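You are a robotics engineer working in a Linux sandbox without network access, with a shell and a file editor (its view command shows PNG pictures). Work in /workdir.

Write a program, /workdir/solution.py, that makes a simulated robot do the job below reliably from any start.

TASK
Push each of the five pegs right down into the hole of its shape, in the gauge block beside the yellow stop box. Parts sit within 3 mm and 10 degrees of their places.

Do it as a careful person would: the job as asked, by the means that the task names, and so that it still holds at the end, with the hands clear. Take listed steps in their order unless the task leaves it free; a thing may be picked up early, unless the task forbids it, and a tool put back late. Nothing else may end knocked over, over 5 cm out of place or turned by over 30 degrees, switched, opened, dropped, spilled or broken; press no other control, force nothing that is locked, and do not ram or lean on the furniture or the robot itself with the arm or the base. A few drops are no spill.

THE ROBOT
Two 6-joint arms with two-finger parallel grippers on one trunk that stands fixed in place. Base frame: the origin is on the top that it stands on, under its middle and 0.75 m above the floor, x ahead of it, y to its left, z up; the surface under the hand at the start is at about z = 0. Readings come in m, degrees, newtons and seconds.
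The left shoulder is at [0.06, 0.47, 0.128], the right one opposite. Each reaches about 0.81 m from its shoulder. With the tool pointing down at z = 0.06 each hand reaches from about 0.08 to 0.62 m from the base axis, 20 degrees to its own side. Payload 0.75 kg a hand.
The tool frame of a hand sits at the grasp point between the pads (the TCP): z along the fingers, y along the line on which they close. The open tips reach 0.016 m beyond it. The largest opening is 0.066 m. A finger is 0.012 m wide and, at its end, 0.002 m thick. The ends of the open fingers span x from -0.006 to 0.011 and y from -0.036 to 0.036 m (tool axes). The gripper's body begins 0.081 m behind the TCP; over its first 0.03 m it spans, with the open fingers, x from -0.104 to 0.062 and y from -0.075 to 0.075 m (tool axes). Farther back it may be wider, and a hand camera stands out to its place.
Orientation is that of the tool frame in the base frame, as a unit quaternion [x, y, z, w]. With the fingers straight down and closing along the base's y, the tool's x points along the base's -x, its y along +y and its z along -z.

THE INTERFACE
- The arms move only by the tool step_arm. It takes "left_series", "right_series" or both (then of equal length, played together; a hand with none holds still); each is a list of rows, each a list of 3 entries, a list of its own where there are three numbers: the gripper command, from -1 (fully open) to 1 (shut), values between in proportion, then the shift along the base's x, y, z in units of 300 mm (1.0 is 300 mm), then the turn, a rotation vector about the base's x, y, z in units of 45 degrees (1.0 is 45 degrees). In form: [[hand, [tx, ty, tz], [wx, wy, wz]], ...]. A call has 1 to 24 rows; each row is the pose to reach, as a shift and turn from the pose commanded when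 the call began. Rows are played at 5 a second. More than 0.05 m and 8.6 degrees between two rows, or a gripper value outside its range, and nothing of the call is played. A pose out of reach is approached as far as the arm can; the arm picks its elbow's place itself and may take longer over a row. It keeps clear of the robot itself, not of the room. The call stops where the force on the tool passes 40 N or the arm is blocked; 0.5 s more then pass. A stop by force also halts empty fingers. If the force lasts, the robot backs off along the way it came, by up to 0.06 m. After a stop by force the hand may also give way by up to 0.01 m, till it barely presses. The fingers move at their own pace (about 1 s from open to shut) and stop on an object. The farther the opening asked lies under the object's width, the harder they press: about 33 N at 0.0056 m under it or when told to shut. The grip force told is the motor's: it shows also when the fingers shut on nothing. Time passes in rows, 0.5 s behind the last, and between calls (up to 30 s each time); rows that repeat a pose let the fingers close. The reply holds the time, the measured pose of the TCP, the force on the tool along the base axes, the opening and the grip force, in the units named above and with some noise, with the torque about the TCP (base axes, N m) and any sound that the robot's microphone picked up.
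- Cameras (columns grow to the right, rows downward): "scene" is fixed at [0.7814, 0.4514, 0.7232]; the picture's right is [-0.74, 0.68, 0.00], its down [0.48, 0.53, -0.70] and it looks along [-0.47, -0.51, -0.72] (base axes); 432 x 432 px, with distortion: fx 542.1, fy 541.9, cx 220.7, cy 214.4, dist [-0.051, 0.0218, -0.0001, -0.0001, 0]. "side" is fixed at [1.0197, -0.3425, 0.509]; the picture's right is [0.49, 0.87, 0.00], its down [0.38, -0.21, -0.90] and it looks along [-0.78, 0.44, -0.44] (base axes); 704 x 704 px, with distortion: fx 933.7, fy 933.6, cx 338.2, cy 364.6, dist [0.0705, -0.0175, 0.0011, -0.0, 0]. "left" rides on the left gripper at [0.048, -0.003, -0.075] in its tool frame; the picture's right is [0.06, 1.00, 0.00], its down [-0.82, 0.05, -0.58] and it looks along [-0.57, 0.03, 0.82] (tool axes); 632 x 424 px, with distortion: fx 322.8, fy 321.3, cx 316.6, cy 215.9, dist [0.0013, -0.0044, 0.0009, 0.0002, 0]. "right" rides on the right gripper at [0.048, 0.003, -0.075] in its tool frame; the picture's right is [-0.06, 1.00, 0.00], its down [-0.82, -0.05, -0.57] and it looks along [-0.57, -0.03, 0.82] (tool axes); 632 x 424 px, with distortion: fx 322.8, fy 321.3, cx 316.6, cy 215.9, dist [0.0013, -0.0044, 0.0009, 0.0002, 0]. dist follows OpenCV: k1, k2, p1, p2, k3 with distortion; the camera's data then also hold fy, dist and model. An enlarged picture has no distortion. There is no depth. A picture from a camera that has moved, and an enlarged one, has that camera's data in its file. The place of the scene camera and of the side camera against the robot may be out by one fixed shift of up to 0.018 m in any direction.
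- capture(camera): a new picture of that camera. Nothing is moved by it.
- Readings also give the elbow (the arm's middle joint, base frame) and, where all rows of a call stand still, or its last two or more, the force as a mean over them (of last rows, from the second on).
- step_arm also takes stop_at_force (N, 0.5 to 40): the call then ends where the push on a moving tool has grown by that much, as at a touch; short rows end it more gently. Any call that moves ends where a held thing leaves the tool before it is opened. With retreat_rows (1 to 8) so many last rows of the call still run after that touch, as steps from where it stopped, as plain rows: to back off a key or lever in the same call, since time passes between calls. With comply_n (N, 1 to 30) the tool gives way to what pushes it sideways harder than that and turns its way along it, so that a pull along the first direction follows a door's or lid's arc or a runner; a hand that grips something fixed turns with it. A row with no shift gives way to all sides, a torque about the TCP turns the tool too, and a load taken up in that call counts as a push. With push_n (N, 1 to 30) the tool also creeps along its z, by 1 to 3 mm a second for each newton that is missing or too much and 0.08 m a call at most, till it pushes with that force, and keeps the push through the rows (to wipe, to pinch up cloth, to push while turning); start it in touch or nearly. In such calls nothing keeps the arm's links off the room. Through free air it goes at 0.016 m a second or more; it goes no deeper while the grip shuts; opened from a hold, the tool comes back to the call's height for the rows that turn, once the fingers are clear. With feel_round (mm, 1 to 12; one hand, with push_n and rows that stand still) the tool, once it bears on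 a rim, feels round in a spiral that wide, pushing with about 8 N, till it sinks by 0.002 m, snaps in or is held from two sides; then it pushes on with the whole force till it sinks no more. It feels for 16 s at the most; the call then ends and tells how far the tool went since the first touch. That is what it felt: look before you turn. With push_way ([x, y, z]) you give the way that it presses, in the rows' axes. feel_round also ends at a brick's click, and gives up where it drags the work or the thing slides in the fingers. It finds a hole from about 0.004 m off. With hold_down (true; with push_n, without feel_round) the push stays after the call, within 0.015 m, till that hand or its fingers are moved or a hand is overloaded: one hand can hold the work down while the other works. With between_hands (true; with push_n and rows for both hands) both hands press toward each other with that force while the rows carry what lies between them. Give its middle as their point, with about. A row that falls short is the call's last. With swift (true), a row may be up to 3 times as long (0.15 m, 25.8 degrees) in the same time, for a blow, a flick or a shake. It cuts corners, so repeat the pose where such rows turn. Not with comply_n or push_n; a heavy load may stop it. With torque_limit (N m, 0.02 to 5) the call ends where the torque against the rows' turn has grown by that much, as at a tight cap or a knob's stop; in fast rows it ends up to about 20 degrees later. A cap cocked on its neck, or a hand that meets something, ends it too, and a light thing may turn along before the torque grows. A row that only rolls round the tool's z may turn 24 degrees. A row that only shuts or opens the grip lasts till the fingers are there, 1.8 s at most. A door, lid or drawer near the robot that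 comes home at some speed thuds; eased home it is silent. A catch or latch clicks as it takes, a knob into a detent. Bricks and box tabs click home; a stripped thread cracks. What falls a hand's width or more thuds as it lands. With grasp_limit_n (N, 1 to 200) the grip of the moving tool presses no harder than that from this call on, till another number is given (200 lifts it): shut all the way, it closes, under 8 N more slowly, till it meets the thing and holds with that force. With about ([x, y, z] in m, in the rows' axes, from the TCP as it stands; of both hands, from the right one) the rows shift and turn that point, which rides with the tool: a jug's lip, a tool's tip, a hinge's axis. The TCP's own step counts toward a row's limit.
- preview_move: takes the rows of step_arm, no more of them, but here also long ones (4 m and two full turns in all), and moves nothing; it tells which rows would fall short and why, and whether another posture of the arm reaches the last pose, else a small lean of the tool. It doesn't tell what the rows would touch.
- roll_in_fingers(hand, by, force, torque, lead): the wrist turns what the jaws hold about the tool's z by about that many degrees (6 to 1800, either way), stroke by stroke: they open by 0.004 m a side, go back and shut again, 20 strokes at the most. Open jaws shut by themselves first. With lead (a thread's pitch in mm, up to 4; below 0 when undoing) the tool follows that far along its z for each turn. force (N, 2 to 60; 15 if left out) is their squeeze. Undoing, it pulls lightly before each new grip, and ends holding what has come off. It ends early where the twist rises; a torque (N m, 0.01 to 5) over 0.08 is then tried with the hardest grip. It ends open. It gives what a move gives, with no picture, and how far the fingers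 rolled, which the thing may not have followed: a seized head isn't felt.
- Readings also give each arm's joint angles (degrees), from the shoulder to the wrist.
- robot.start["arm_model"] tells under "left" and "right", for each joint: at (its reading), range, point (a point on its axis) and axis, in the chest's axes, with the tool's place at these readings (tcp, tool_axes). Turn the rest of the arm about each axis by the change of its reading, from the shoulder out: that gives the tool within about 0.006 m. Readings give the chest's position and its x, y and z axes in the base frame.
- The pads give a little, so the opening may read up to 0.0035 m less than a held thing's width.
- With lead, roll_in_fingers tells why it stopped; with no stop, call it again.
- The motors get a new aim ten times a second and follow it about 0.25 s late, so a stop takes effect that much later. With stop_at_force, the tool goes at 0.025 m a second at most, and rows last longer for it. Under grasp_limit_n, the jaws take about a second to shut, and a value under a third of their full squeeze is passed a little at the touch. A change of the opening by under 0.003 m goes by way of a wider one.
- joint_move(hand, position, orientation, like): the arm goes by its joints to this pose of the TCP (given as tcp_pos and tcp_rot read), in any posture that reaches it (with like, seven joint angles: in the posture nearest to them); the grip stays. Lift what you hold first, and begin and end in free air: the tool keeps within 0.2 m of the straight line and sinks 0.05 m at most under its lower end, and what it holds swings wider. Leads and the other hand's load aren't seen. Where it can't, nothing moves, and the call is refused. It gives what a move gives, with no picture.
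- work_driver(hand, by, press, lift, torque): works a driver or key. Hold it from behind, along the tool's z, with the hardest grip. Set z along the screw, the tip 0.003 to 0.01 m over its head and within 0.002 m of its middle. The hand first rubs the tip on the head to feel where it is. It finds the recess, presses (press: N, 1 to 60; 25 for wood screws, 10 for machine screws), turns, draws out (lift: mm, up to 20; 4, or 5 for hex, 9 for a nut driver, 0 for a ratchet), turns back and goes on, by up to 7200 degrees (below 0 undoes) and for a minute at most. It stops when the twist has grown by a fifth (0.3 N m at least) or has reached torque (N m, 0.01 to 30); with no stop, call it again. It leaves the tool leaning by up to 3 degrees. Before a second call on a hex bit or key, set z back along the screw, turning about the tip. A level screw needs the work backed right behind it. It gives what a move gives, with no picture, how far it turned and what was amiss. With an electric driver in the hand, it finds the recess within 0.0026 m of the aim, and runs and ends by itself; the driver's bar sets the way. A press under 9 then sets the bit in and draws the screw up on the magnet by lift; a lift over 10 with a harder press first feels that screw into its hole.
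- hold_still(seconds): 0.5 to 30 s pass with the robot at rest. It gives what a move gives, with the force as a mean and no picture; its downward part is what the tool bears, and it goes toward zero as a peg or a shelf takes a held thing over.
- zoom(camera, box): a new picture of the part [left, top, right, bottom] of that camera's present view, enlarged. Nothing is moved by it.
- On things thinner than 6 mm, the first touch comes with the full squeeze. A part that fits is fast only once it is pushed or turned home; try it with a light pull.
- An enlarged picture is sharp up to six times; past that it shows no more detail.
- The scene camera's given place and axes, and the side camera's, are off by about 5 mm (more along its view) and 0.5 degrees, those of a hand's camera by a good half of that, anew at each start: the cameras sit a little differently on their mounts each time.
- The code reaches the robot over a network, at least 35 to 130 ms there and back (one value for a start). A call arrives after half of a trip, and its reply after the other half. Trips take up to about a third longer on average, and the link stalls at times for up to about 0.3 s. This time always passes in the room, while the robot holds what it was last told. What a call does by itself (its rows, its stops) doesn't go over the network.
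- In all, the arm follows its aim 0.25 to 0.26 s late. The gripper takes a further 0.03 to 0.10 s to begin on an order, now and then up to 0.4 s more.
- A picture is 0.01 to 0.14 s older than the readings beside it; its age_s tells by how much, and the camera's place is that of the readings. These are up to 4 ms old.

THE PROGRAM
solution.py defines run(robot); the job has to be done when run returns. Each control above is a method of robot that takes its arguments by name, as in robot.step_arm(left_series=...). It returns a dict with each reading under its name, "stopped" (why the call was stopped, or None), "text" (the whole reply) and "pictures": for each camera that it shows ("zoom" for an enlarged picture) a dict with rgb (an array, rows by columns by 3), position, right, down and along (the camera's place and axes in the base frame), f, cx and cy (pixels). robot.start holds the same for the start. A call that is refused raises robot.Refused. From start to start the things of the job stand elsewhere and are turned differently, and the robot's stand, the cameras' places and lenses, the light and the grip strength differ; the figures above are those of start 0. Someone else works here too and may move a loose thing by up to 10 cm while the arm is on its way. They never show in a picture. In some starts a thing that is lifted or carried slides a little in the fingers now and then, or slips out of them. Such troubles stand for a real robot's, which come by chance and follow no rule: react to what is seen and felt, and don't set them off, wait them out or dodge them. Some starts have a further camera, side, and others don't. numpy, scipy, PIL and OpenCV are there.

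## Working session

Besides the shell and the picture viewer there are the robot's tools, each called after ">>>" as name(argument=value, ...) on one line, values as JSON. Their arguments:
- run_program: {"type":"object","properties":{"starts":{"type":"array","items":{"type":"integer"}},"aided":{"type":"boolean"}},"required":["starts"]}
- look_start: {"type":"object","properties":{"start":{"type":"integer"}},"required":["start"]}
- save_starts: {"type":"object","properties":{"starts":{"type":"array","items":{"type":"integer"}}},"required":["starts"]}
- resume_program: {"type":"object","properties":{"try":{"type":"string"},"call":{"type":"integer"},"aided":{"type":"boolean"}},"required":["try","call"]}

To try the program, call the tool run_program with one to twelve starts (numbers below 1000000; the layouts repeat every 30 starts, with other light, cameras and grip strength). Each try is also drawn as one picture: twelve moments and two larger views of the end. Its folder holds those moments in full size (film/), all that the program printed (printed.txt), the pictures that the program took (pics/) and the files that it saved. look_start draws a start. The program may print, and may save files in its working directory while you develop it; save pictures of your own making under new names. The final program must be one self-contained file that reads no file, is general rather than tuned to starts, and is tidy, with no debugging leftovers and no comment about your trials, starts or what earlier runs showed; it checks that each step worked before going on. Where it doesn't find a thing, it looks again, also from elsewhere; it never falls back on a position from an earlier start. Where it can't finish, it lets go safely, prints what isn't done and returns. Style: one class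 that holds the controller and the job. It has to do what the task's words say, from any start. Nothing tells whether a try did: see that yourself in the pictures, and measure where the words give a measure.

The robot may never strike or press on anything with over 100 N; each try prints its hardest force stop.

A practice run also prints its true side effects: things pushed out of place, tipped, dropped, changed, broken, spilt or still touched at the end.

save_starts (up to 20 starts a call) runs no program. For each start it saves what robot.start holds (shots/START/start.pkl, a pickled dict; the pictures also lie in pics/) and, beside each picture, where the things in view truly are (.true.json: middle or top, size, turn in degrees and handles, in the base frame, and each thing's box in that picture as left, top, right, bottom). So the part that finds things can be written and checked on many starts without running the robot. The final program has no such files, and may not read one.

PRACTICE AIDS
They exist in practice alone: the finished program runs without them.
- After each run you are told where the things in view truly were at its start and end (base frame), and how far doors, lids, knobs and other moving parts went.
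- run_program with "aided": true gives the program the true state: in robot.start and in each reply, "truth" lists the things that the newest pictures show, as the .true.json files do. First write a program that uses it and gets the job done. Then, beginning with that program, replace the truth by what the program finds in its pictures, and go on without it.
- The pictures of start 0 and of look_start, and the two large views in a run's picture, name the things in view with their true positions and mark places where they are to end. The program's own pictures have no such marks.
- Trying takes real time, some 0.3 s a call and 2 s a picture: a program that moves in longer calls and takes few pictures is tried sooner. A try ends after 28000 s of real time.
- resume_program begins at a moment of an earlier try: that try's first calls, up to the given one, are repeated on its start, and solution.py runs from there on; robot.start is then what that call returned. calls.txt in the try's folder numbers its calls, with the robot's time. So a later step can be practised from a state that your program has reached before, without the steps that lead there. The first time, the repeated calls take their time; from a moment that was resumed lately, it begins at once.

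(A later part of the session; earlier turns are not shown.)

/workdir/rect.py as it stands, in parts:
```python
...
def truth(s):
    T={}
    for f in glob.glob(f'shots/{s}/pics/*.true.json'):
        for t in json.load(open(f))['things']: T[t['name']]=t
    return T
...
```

View /workdir/v/a.png

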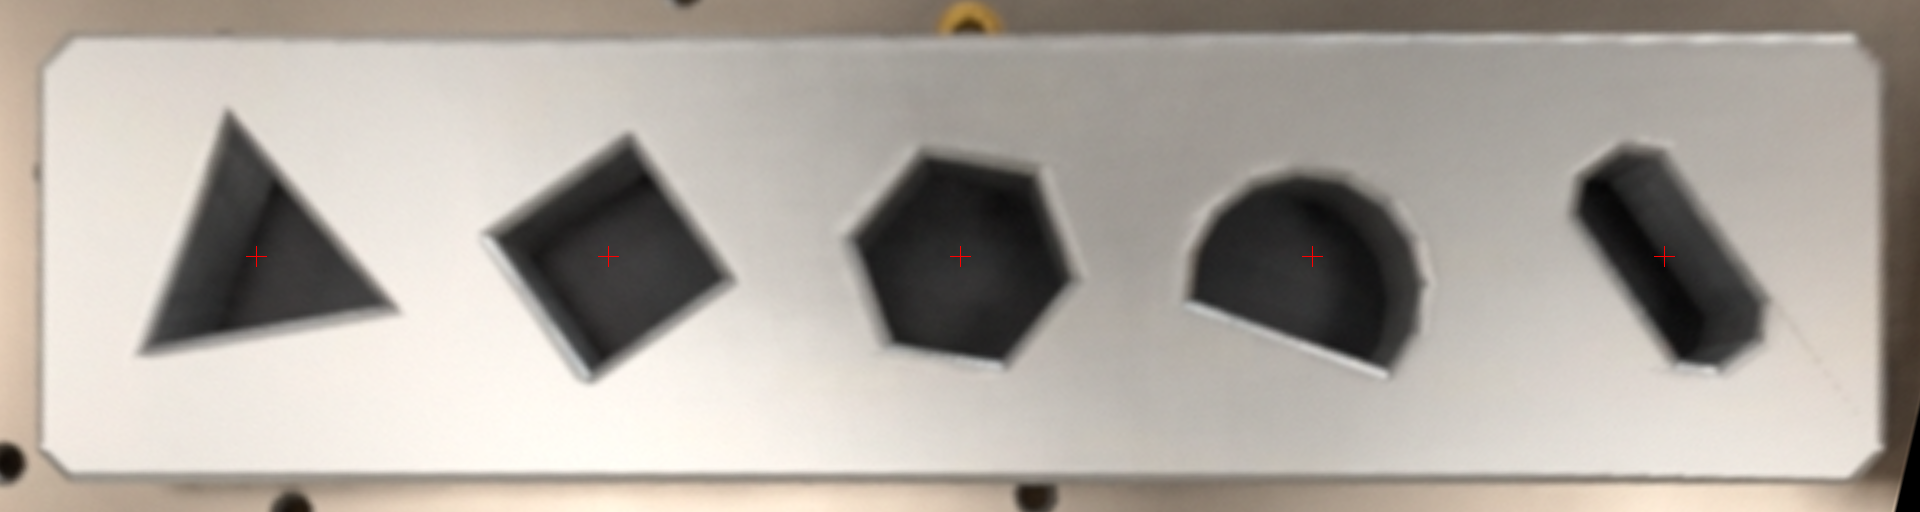

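```bash
cd /workdir; cat > a3.py <<'E'
import pickle,json
from base import *
from rect import truth
st=pickle.load(open('shots/3/start.pkl','rb'))
m=st['arm_model']['left'];P=np.array(m['point'])
print(np.linalg.norm(P[3]-P[1]),np.linalg.norm(P[5]-P[3]),np.linalg.norm(np.array(m['tcp'])-P[5]))
AZ={'tri':10+60*np.arange(6),'sq':35+90*np.arange(4),'hex':50+60*np.arange(6),'D':70+90*np.arange(4),'flat':35+90*np.arange(4)}
def need(p,az,sh,el=14):
    R=np.sqrt(.306**2+.3**2+2*.306*.3*np.cos(np.radians(el)))
    for t in range(0,91):
        w=p+.2*np.array([-np.sin(np.radians(t))*np.cos(np.radians(az)),-np.sin(np.radians(t))*np.sin(np.radians(az)),np.cos(np.radians(t))])
        if np.linalg.norm(w-sh)<R:return t
    return 99
al=[]
for s in range(30):
    b=truth(s)['gauge block'];a=np.radians(b['yaw']);o=[]
    for k,n in enumerate(AZ):
        p=np.array([b['centre'][0]+(k-2)*.044*np.cos(a),b['centre'][1]+(k-2)*.044*np.sin(a),.106])
        l=min(need(p,b['yaw']+z,np.array([.06,.47,.128])) for z in AZ[n]);r=min(need(p,b['yaw']+z,np.array([.06,-.47,.128])) for z in AZ[n])
        f=min(need(p,z,np.array([.06,y,.128])) for z in range(-90,90,3) for y in(.47,-.47))
        o.append(f'{n} {l:2d}/{r:2d} ({f:2d})');al.append(min(l,r))
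    print(s,' | '.join(o))
print(np.histogram(al,[0,10,20,30,40,45,50,55,60,70,100]))
E
python3 a3.py
```

```text
0.3058682886472542 0.300027765381806 0.19970926368098205
0 tri  0/54 ( 0) | sq  0/99 ( 0) | hex  8/77 ( 8) | D 19/99 (19) | flat 41/99 (31)
1 tri 13/30 (13) | sq  1/31 ( 1) | hex  0/31 ( 0) | D  0/46 ( 0) | flat  0/41 ( 0)
2 tri  4/99 ( 4) | sq 11/76 (11) | hex 18/65 (18) | D 28/51 (26) | flat 35/35 (34)
3 tri  5/26 ( 4) | sq  0/35 ( 0) | hex  0/51 ( 0) | D  0/63 ( 0) | flat  0/99 ( 0)
4 tri  9/99 ( 8) | sq 10/99 ( 8) | hex 10/42 ( 9) | D 10/30 (10) | flat 17/23 (13)
5 tri 17/69 (16) | sq  6/63 ( 5) | hex  0/48 ( 0) | D  0/40 ( 0) | flat  0/43 ( 0)
6 tri 52/50 (46) | sq 34/55 (34) | hex 25/64 (24) | D 17/99 (15) | flat  6/99 ( 6)
7 tri 69/99 (54) | sq 50/99 (39) | hex 28/61 (27) | D 16/52 (16) | flat  6/54 ( 5)
8 tri 12/99 (12) | sq  3/73 ( 3) | hex  0/56 ( 0) | D  0/51 ( 0) | flat  0/34 ( 0)
9 tri 27/99 (26) | sq 21/99 (21) | hex 16/63 (16) | D 15/52 (12) | flat  9/27 ( 8)
10 tri  2/40 ( 2) | sq  8/50 ( 8) | hex 15/99 (14) | D 25/99 (21) | flat 29/99 (29)
11 tri  0/36 ( 0) | sq  3/53 ( 3) | hex 14/47 (14) | D 26/50 (26) | flat 52/73 (38)
12 tri  6/99 ( 6) | sq  2/99 ( 2) | hex  0/78 ( 0) | D  0/60 ( 0) | flat  0/38 ( 0)
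13 tri  0/87 ( 0) | sq  0/64 ( 0) | hex  0/55 ( 0) | D 15/99 (11) | flat 22/42 (22)
14 tri 32/41 (31) | sq 29/57 (25) | hex 21/99 (20) | D 16/99 (16) | flat 15/99 (12)
15 tri 25/99 (22) | sq 24/99 (21) | hex 21/56 (20) | D 21/42 (20) | flat 28/37 (21)
16 tri 58/99 (49) | sq 46/99 (35) | hex 24/67 (23) | D 12/55 (12) | flat  0/64 ( 0)
17 tri  0/69 ( 0) | sq  7/71 ( 7) | hex 18/99 (16) | D 27/99 (25) | flat 36/99 (35)
18 tri  1/33 ( 1) | sq  0/44 ( 0) | hex  0/70 ( 0) | D  0/99 ( 0) | flat  0/99 ( 0)
19 tri  0/43 ( 0) | sq  0/66 ( 0) | hex  0/54 ( 0) | D  0/48 ( 0) | flat 13/99 (10)
20 tri  1/73 ( 1) | sq 16/99 (13) | hex 26/99 (25) | D 41/82 (38) | flat 76/99 (53)
21 tri  0/70 ( 0) | sq  3/55 ( 3) | hex 12/48 (12) | D 25/45 (21) | flat 31/29 (29)
22 tri 19/27 (19) | sq 15/43 (13) | hex  9/51 ( 9) | D  5/66 ( 5) | flat  2/99 ( 1)
23 tri 41/32 (32) | sq 29/41 (28) | hex 20/61 (20) | D 13/81 (13) | flat  7/99 ( 6)
24 tri  7/41 ( 7) | sq 12/53 (12) | hex 19/99 (19) | D 31/99 (26) | flat 33/99 (33)
25 tri 43/33 (29) | sq 31/34 (30) | hex 21/36 (18) | D  9/63 ( 7) | flat  0/47 ( 0)
26 tri  0/35 ( 0) | sq  0/51 ( 0) | hex  0/47 ( 0) | D  0/52 ( 0) | flat 10/74 ( 9)
27 tri  0/19 ( 0) | sq  0/35 ( 0) | hex  0/48 ( 0) | D  0/99 ( 0) | flat  0/99 ( 0)
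28 tri  0/99 ( 0) | sq  4/99 ( 4) | hex 10/99 (10) | D 18/59 (17) | flat 25/43 (24)
29 tri 33/99 (32) | sq 21/99 (20) | hex 10/99 ( 9) | D  0/99 ( 0) | flat  0/99 ( 0)
(array([72, 33, 26, 10,  2,  1,  3,  1,  1,  1]), array([  0,  10,  20,  30,  40,  45,  50,  55,  60,  70, 100]))
```

```bash
cd /workdir; cat > a4.py <<'E'
import pickle,json,glob,collections
from base import *
from rect import truth
A=collections.defaultdict(list)
for s in range(30):
    for n,t in truth(s).items(): A[n].append(t['centre']+[t.get('yaw',0)]+t.get('size',[0,0,0]))
for n,v in A.items():
    v=np.array(v);print(n,len(v),v[:,:4].min(0),v[:,:4].max(0),v[0,4:])
# colours
rows=[]
for s in range(30):
    d=pickle.load(open(f'shots/{s}/start.pkl','rb'))
    p=d['pictures']['scene'];print(s,p['position'],p['along'],p['f'],p['rgb'].shape,d['pictures']['left']['f'],d['pictures']['left']['rgb'].shape)
    row=[]
    for c in('scene','right','side'):
        T={t['name']:t for t in json.load(open(f'shots/{s}/pics/000_{c}.true.json'))['things']}
        for n in('triangular','square','hexagonal','half-round','flat'):
            t=T.get(n+' peg');im=np.zeros((60,60,3),np.uint8)
            if t:
                l,u,r,b=t['box'];m=max(r-l,b-u)*1.5
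                im=cv2.resize(cv2.getRectSubPix(d['pictures'][c]['rgb'],(int(m)+1,int(m)+1),((l+r)/2,(u+b)/2)),(60,60))
            row.append(im[...,::-1])
    rows.append(np.hstack(row))
cv2.imwrite('v/a.png',np.hstack([np.vstack(rows[:15]),np.vstack(rows[15:])]))
E
python3 a4.py
```

```text
gauge block 30 [   0.44     0.044    0.044 -166.   ] [  0.608   0.165   0.044 172.   ] [0.23  0.056 0.024]
triangular peg 30 [   0.207   -0.202    0.006 -131.   ] [  0.342  -0.034   0.032 176.   ] [0.025 0.029 0.055]
square peg 30 [   0.207   -0.065    0.028 -141.   ] [  0.346   0.107   0.032 171.   ] [0.02  0.02  0.055]
hexagonal peg 30 [   0.174   -0.25     0.028 -180.   ] [  0.336  -0.122   0.032 168.   ] [0.023 0.027 0.055]
half-round peg 30 [   0.164   -0.138    0.028 -174.   ] [  0.336   0.053   0.032 175.   ] [0.02  0.028 0.055]
flat peg 30 [  0.23   -0.109   0.032 -95.   ] [  0.313  -0.03    0.032 -77.   ] [0.028 0.012 0.055]
yellow box stop release knob 30 [0.397 0.303 0.124 0.   ] [0.486 0.366 0.124 0.   ] [0. 0. 0.]
hex key 26 [  0.195   0.19    0.003 -86.   ] [  0.245   0.19    0.003 -86.   ] [0.095 0.036 0.005]
yellow box stop button 18 [0.405 0.303 0.112 0.   ] [0.486 0.366 0.112 0.   ] [0. 0. 0.]
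green practice cube 30 [  0.193   0.297   0.018 -88.   ] [  0.243   0.297   0.018 -88.   ] [0.03 0.03 0.03]
peg rack 30 [  0.23   -0.109   0.007 -95.   ] [  0.313  -0.03    0.007 -77.   ] [0.26  0.05  0.014]
black practice cube 30 [  0.231   0.335   0.018 -89.   ] [  0.281   0.335   0.018 -89.   ] [0.03 0.03 0.03]
blue practice cube 30 [  0.193   0.335   0.018 -90.   ] [  0.243   0.335   0.018 -90.   ] [0.03 0.03 0.03]
yellow stop box 30 [  0.397   0.31    0.073 -96.   ] [  0.487   0.374   0.073 -85.   ] [0.089 0.072 0.081]
cube tray 30 [  0.212   0.335   0.008 -90.   ] [  0.262   0.335   0.008 -90.   ] [0.122 0.084 0.016]
yellow practice cube 30 [  0.231   0.373   0.018 -91.   ] [  0.281   0.373   0.018 -91.   ] [0.03 0.03 0.03]
red practice cube 15 [  0.193   0.373   0.018 -92.   ] [  0.243   0.373   0.018 -92.   ] [0.03 0.03 0.03]
fixture plate 1 [  0.558   0.107   0.036 -93.   ] [  0.558   0.107   0.036 -93.   ] [0.796 0.498 0.071]
0 [0.7814 0.4514 0.7232] [-0.471  -0.514  -0.7169] 542.1 (432, 432, 3) 322.8 (424, 632, 3)Traceback (most recent call last):
  File "/workdir/a4.py", line 20, in <module>
    l,u,r,b=t['box'];m=max(r-l,b-u)*1.5
            ~^^^^^^^
KeyError: 'box'
```

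View /workdir/v/a.png

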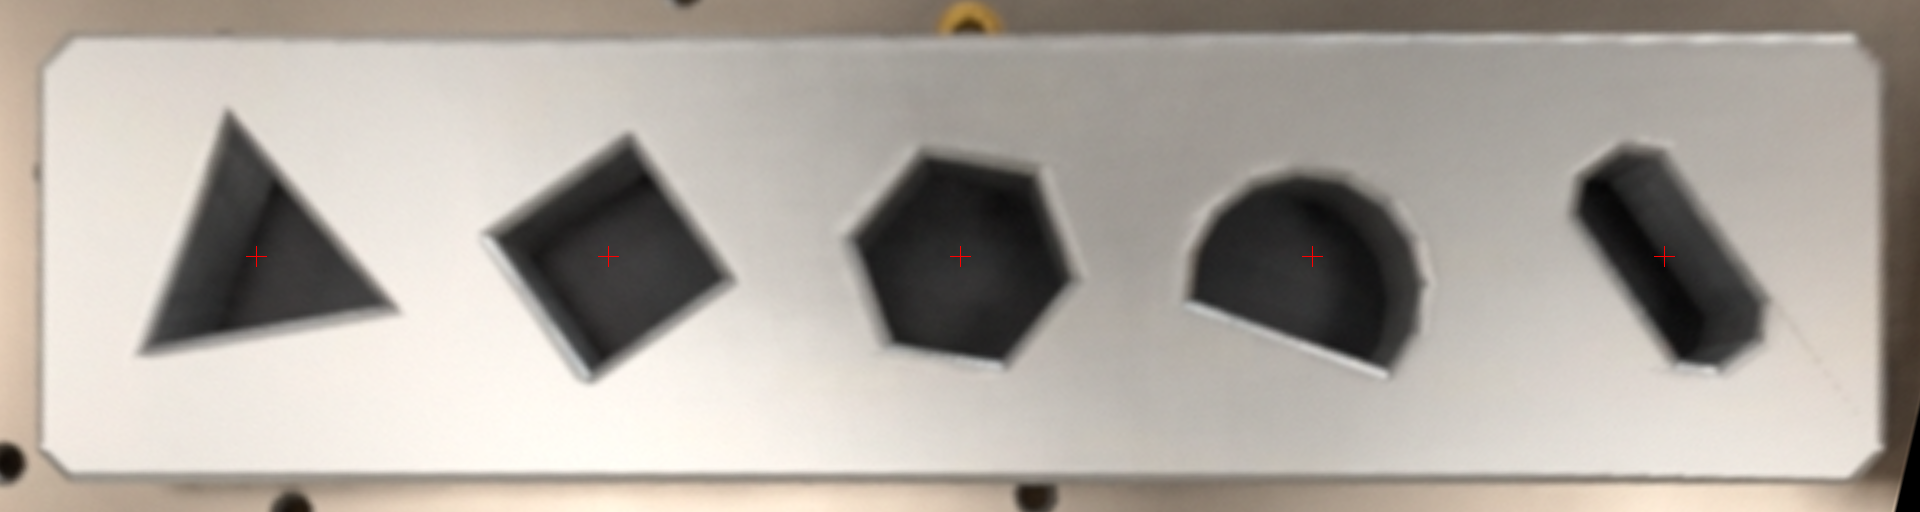

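```bash
cd /workdir; mkdir -p src; cat > src/geo.py <<'E'
from types import SimpleNamespace as Record

import cv2
import numpy as np
from scipy.spatial.transform import Rotation

DEG = np.pi / 180
MM = 1e-3
UP = np.array([0.0, 0.0, 1.0])
HANDS = ("left", "right")


# ---------------------------------------------------------------- rigid motions

def turn(axis, angle):
    """Rotation matrices about the x, y or z axis (0, 1, 2), for one angle or many."""
    angle = np.asarray(angle, float)
    i, j = (axis + 1) % 3, (axis + 2) % 3
    rot = np.zeros(angle.shape + (3, 3))
    rot[..., axis, axis] = 1
    rot[..., i, i] = rot[..., j, j] = np.cos(angle)
    rot[..., j, i] = np.sin(angle)
    rot[..., i, j] = -np.sin(angle)
    return rot


def pose(position=(0, 0, 0), rot=np.eye(3)):
    """Homogeneous transforms from positions and rotation matrices."""
    position, rot = np.asarray(position, float), np.asarray(rot)
    out = np.zeros(np.broadcast_shapes(position.shape[:-1], rot.shape[:-2]) + (4, 4))
    out[..., :3, :3], out[..., :3, 3], out[..., 3, 3] = rot, position, 1
    return out


def inv(frame):
    return np.linalg.inv(frame)


def carry(frame, points):
    return np.asarray(points) @ frame[:3, :3].T + frame[:3, 3]


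def shifted(frame, by):
    out = frame.copy()
    out[..., :3, 3] += by
    return out


def rotvec(rot):
    return Rotation.from_matrix(rot).as_rotvec()


def nudged(frame, step):
    """The frame shifted by step[:3] and turned about its origin by step[3:] (outer axes)."""
    return pose(frame[:3, 3] + step[:3], cv2.Rodrigues(np.array(step[3:], float))[0] @ frame[:3, :3])


def gap(frame, origin):
    """The step that nudges origin onto frame."""
    return np.r_[frame[:3, 3] - origin[:3, 3], rotvec(frame[:3, :3] @ origin[:3, :3].T)]


def norm(vectors):
    return np.linalg.norm(vectors, axis=-1)


def unit(vectors):
    return vectors / np.maximum(norm(vectors), 1e-12)[..., None]


def wrap(angle, period=2 * np.pi):
    return (angle + period / 2) % period - period / 2


def yaw_of(frame):
    return np.arctan2(frame[1, 0] - frame[0, 1], frame[0, 0] + frame[1, 1])


def lean_of(frame):
    return np.arccos(np.clip(frame[2, 2], -1, 1))


def tool_rot(heading, tilt):
    """Fingers tilted from straight down toward the heading; the camera is behind them."""
    return turn(2, heading) @ turn(1, np.pi - np.asarray(tilt))


# ---------------------------------------------------------------- arm kinematics
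# Joints: waist heading, upper arm from vertical, elbow bend, forearm roll, wrist bend, tool roll.

UPPER_ARM, FOREARM, WRIST = 0.30594, 0.300, 0.1997
JOINT_ZERO = np.array([0, 11.31, -11.31, 0, 0, 0]) * DEG
JOINT_LOW = np.array([-150, -60, 8, -165, 12, -168]) * DEG
JOINT_HIGH = np.array([150, 77, 150, 165, 121, 168]) * DEG


def forward(shoulder, q):
    """Tool pose, elbow, wrist and the six joint axes for one posture or many."""
    q = np.asarray(q)
    waist = turn(2, q[..., 0])
    upper = waist @ turn(1, q[..., 1])
    fore = upper @ turn(1, q[..., 2])
    hand = fore @ turn(2, q[..., 3]) @ turn(1, q[..., 4])
    elbow = shoulder + UPPER_ARM * upper[..., 2]
    wrist = elbow + FOREARM * fore[..., 2]
    tool = pose(wrist + WRIST * hand[..., 2], hand @ turn(2, q[..., 5]))
    axes = np.stack([waist[..., 2], waist[..., 1], waist[..., 1], fore[..., 2], hand[..., 1], hand[..., 2]], -2)
    return tool, elbow, wrist, axes


def jacobian(shoulder, q):
    tool, elbow, wrist, axes = forward(shoulder, q)
    levers = tool[:3, 3] - np.array([shoulder, shoulder, elbow, wrist, wrist, wrist])
    return np.vstack([np.cross(axes, levers).T, axes.T])


def inverse(shoulder, tool):
    """Elbow-up postures for one tool pose or many; the bend is 0 where a pose is too far."""
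    reach = tool[..., :3, 3] - WRIST * tool[..., :3, 2] - shoulder
    cosine = (norm(reach) ** 2 - UPPER_ARM ** 2 - FOREARM ** 2) / (2 * UPPER_ARM * FOREARM)
    bend = np.arccos(np.clip(cosine, -1, 1))
    waist = np.arctan2(reach[..., 1], reach[..., 0])
    upper = (np.arctan2(norm(reach[..., :2]), reach[..., 2])
             - np.arctan2(FOREARM * np.sin(bend), UPPER_ARM + FOREARM * np.cos(bend)))
    m = np.swapaxes(turn(2, waist) @ turn(1, upper + bend), -1, -2) @ tool[..., :3, :3]
    return np.stack([waist, upper, bend, np.arctan2(m[..., 1, 2], m[..., 0, 2]),
                     np.arccos(np.clip(m[..., 2, 2], -1, 1)), np.arctan2(m[..., 2, 1], -m[..., 2, 0])], -1)


def within_limits(q):
    return np.all((q >= JOINT_LOW) & (q <= JOINT_HIGH), axis=-1)
E
cat > src/dev0.py <<'E'

import pickle,time
np.set_printoptions(precision=2,suppress=True,linewidth=220)
class Dev:
    def __init__(s,robot):
        s.robot=robot;s.log=[];s.arms={}
        for h in HANDS:
            m=robot.start['arm_model'][h]
            sh=np.array(robot.start['chest position'])+m['point'][1]
            sg=np.array([-1,1,1,-1,1,-1]) if h=='left' else np.ones(6)
            s.arms[h]=Record(name=h,shoulder=sh,signs=sg,grip=-1.)
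        s.read(robot.start)
        for a in s.arms.values():
            ax=np.array(robot.start['arm_model'][a.name]['axis'])[[0,1,3,4,5,6]]
            a.signs=np.sign((ax*forward(a.shoulder,inverse(a.shoulder,a.tool))[3]).sum(1));print(a.signs)
        s.read(robot.start)
        for a in s.arms.values():
            a.aim=a.q.copy();p=robot.start['pictures'][a.name]
            a.cam=inv(a.tool)@pose(p['position'],np.array([p['right'],p['down'],p['along']]).T)
    def read(s,r):
        s.last=r
        for a in s.arms.values():
            a.tool=pose(r[a.name+'_tcp_pos'],Rotation.from_quat(r[a.name+'_tcp_rot']).as_matrix())
            q=np.array(r[a.name+'_joint angles'])[[0,1,3,4,5,6]]*DEG*a.signs+JOINT_ZERO
            J=jacobian(a.shoulder,q);e=gap(a.tool,forward(a.shoulder,q)[0]);a.res=e
            W=np.diag([1/.05e-3**2]*3+[1/(.04*DEG)**2]*3)
            a.q=q+np.linalg.solve(J.T@W@J+np.eye(6)/(.03*DEG)**2,J.T@W@e)
    def play(s,h,path,hold=0,tag='',**kw):
        a=s.arms[h];path=list(path)+[path[-1]]*hold;q0=a.q.copy()
        for k in range(0,len(path),20):
            o=forward(a.shoulder,a.aim)[0];rows=[]
            for q in path[k:k+20]:
                g=gap(forward(a.shoulder,q)[0],o);rows.append([a.grip,(g[:3]/.3).tolist(),(g[3:]/45/DEG).tolist()])
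            r=s.robot.step_arm(**{h+'_series':rows},**kw);s.read(r);a.aim=q
            if r['stopped'] or not r['text'].startswith('clock') or not r['text'].splitlines()[-1].startswith('chest'): print('STOP',r['stopped'],r['text'])
        s.log.append(dict(kind='move',h=h,tag=tag,aim=a.aim.copy(),q=a.q.copy(),q0=q0,r={k:v for k,v in r.items() if k!='truth'}))
        print(tag,h,r['clock'],'q',a.q/DEG,'dq',(a.q-q0)/DEG,'e',(a.q-a.aim)/DEG,'F',r[h+'_force'],'res',a.res[:3]*1e3)
    def goq(s,h,q,**kw):
        a=s.arms[h];n=1
        while True:
            P=a.aim+np.linspace(0,1,n+1)[:,None]*(q-a.aim);T=forward(a.shoulder,P)[0]
            g=np.array([gap(x,y) for x,y in zip(T[1:],T)])
            if norm(g[:,:3]).max()<.04 and norm(g[:,3:]).max()<8*DEG:break
            n+=1
        s.play(h,P[1:],**kw)
    def go(s,h,T,**kw):
        q=inverse(s.arms[h].shoulder,T)
        if not within_limits(q): print('unreachable',q/DEG);return False
        s.goq(h,q,**kw);return True
    def zoom(s,c,P=None,half=None,tag=''):
        p=s.robot.start['pictures'][c];H,W=p['rgb'].shape[:2];box=[0,0,W,H]
        if P is not None:
            T=s.arms[c].tool@s.arms[c].cam if c in HANDS else pose(p['position'],np.array([p['right'],p['down'],p['along']]).T)
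            q=carry(inv(T),P);u,v=q[:2]/q[2]*p['f']+[p['cx'],p['cy']];b=np.clip(half/q[2]*p['f'],H/12,H/2);a=b*W/H
            u=np.clip(u,a,W-a);v=np.clip(v,b,H-b);box=[int(u-a),int(v-b),int(u+a),int(v+b)]
        r=s.robot.zoom(camera=c,box=box)
        d=dict(kind='pic',c=c,tag=tag,box=box,pic=r['pictures']['zoom'],truth=r.get('truth'))
        if c in HANDS:d.update(q=s.arms[c].q.copy(),tool=s.arms[c].tool.copy(),width=s.last[c+'_width'])
        s.log.append(d);return d
    def view(s,h,P,heading,tilt,dist,flip=False):
        a=s.arms[h];R=tool_rot(heading,tilt)@turn(2,np.pi*flip)
        d=R@a.cam[:3,:3]@unit(np.array([0,-.36,1]))
        return pose(P-d*dist-R@a.cam[:3,3],R)
    def save(s): pickle.dump(dict(log=s.log,start=s.robot.start),open('log.pkl','wb'))
E
cat src/geo.py src/dev0.py - > solution.py <<'E'
def run(robot):
    d=Dev(robot);T={t['name']:t for t in robot.start['truth']}
    for h,sg in(('left',1),('right',-1)):
        d.go(h,pose([.28,.5*sg,.25],tool_rot(0,0)),tag='park')
    d.zoom('scene',tag='full')
    d.zoom('scene',[.27,-.06,.03],.24,tag='pegs')
    B=np.array(T['gauge block']['centre'])
    d.zoom('scene',B,.15,tag='block')
    for n in T:
        if n.endswith('peg'): d.zoom('scene',T[n]['centre'],.06,tag=n)
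    rng=np.random.default_rng(int(B[0]*1e3))
    for h in HANDS:
        a=d.arms[h];k=0
        for i in range(2000):
            az=np.arctan2(*(B-a.shoulder)[1::-1])+rng.uniform(-1,1)
            X=d.view(h,B,az,rng.uniform(0,50)*DEG,rng.uniform(.19,.3));q=inverse(a.shoulder,X)
            if X[2,3]<.17 or not within_limits(q) or abs(q[3])>1.3:continue
            d.goq(h,q,hold=1,tag='view');d.zoom(h,B,.1,tag='block');k+=1
            if k==(4 if h=='left' else 3):break
        d.go(h,pose([.28,.5*(1 if h=='left' else -1),.25],tool_rot(0,0)),tag='park')
    d.save()
E
```

```text
(no output)
```

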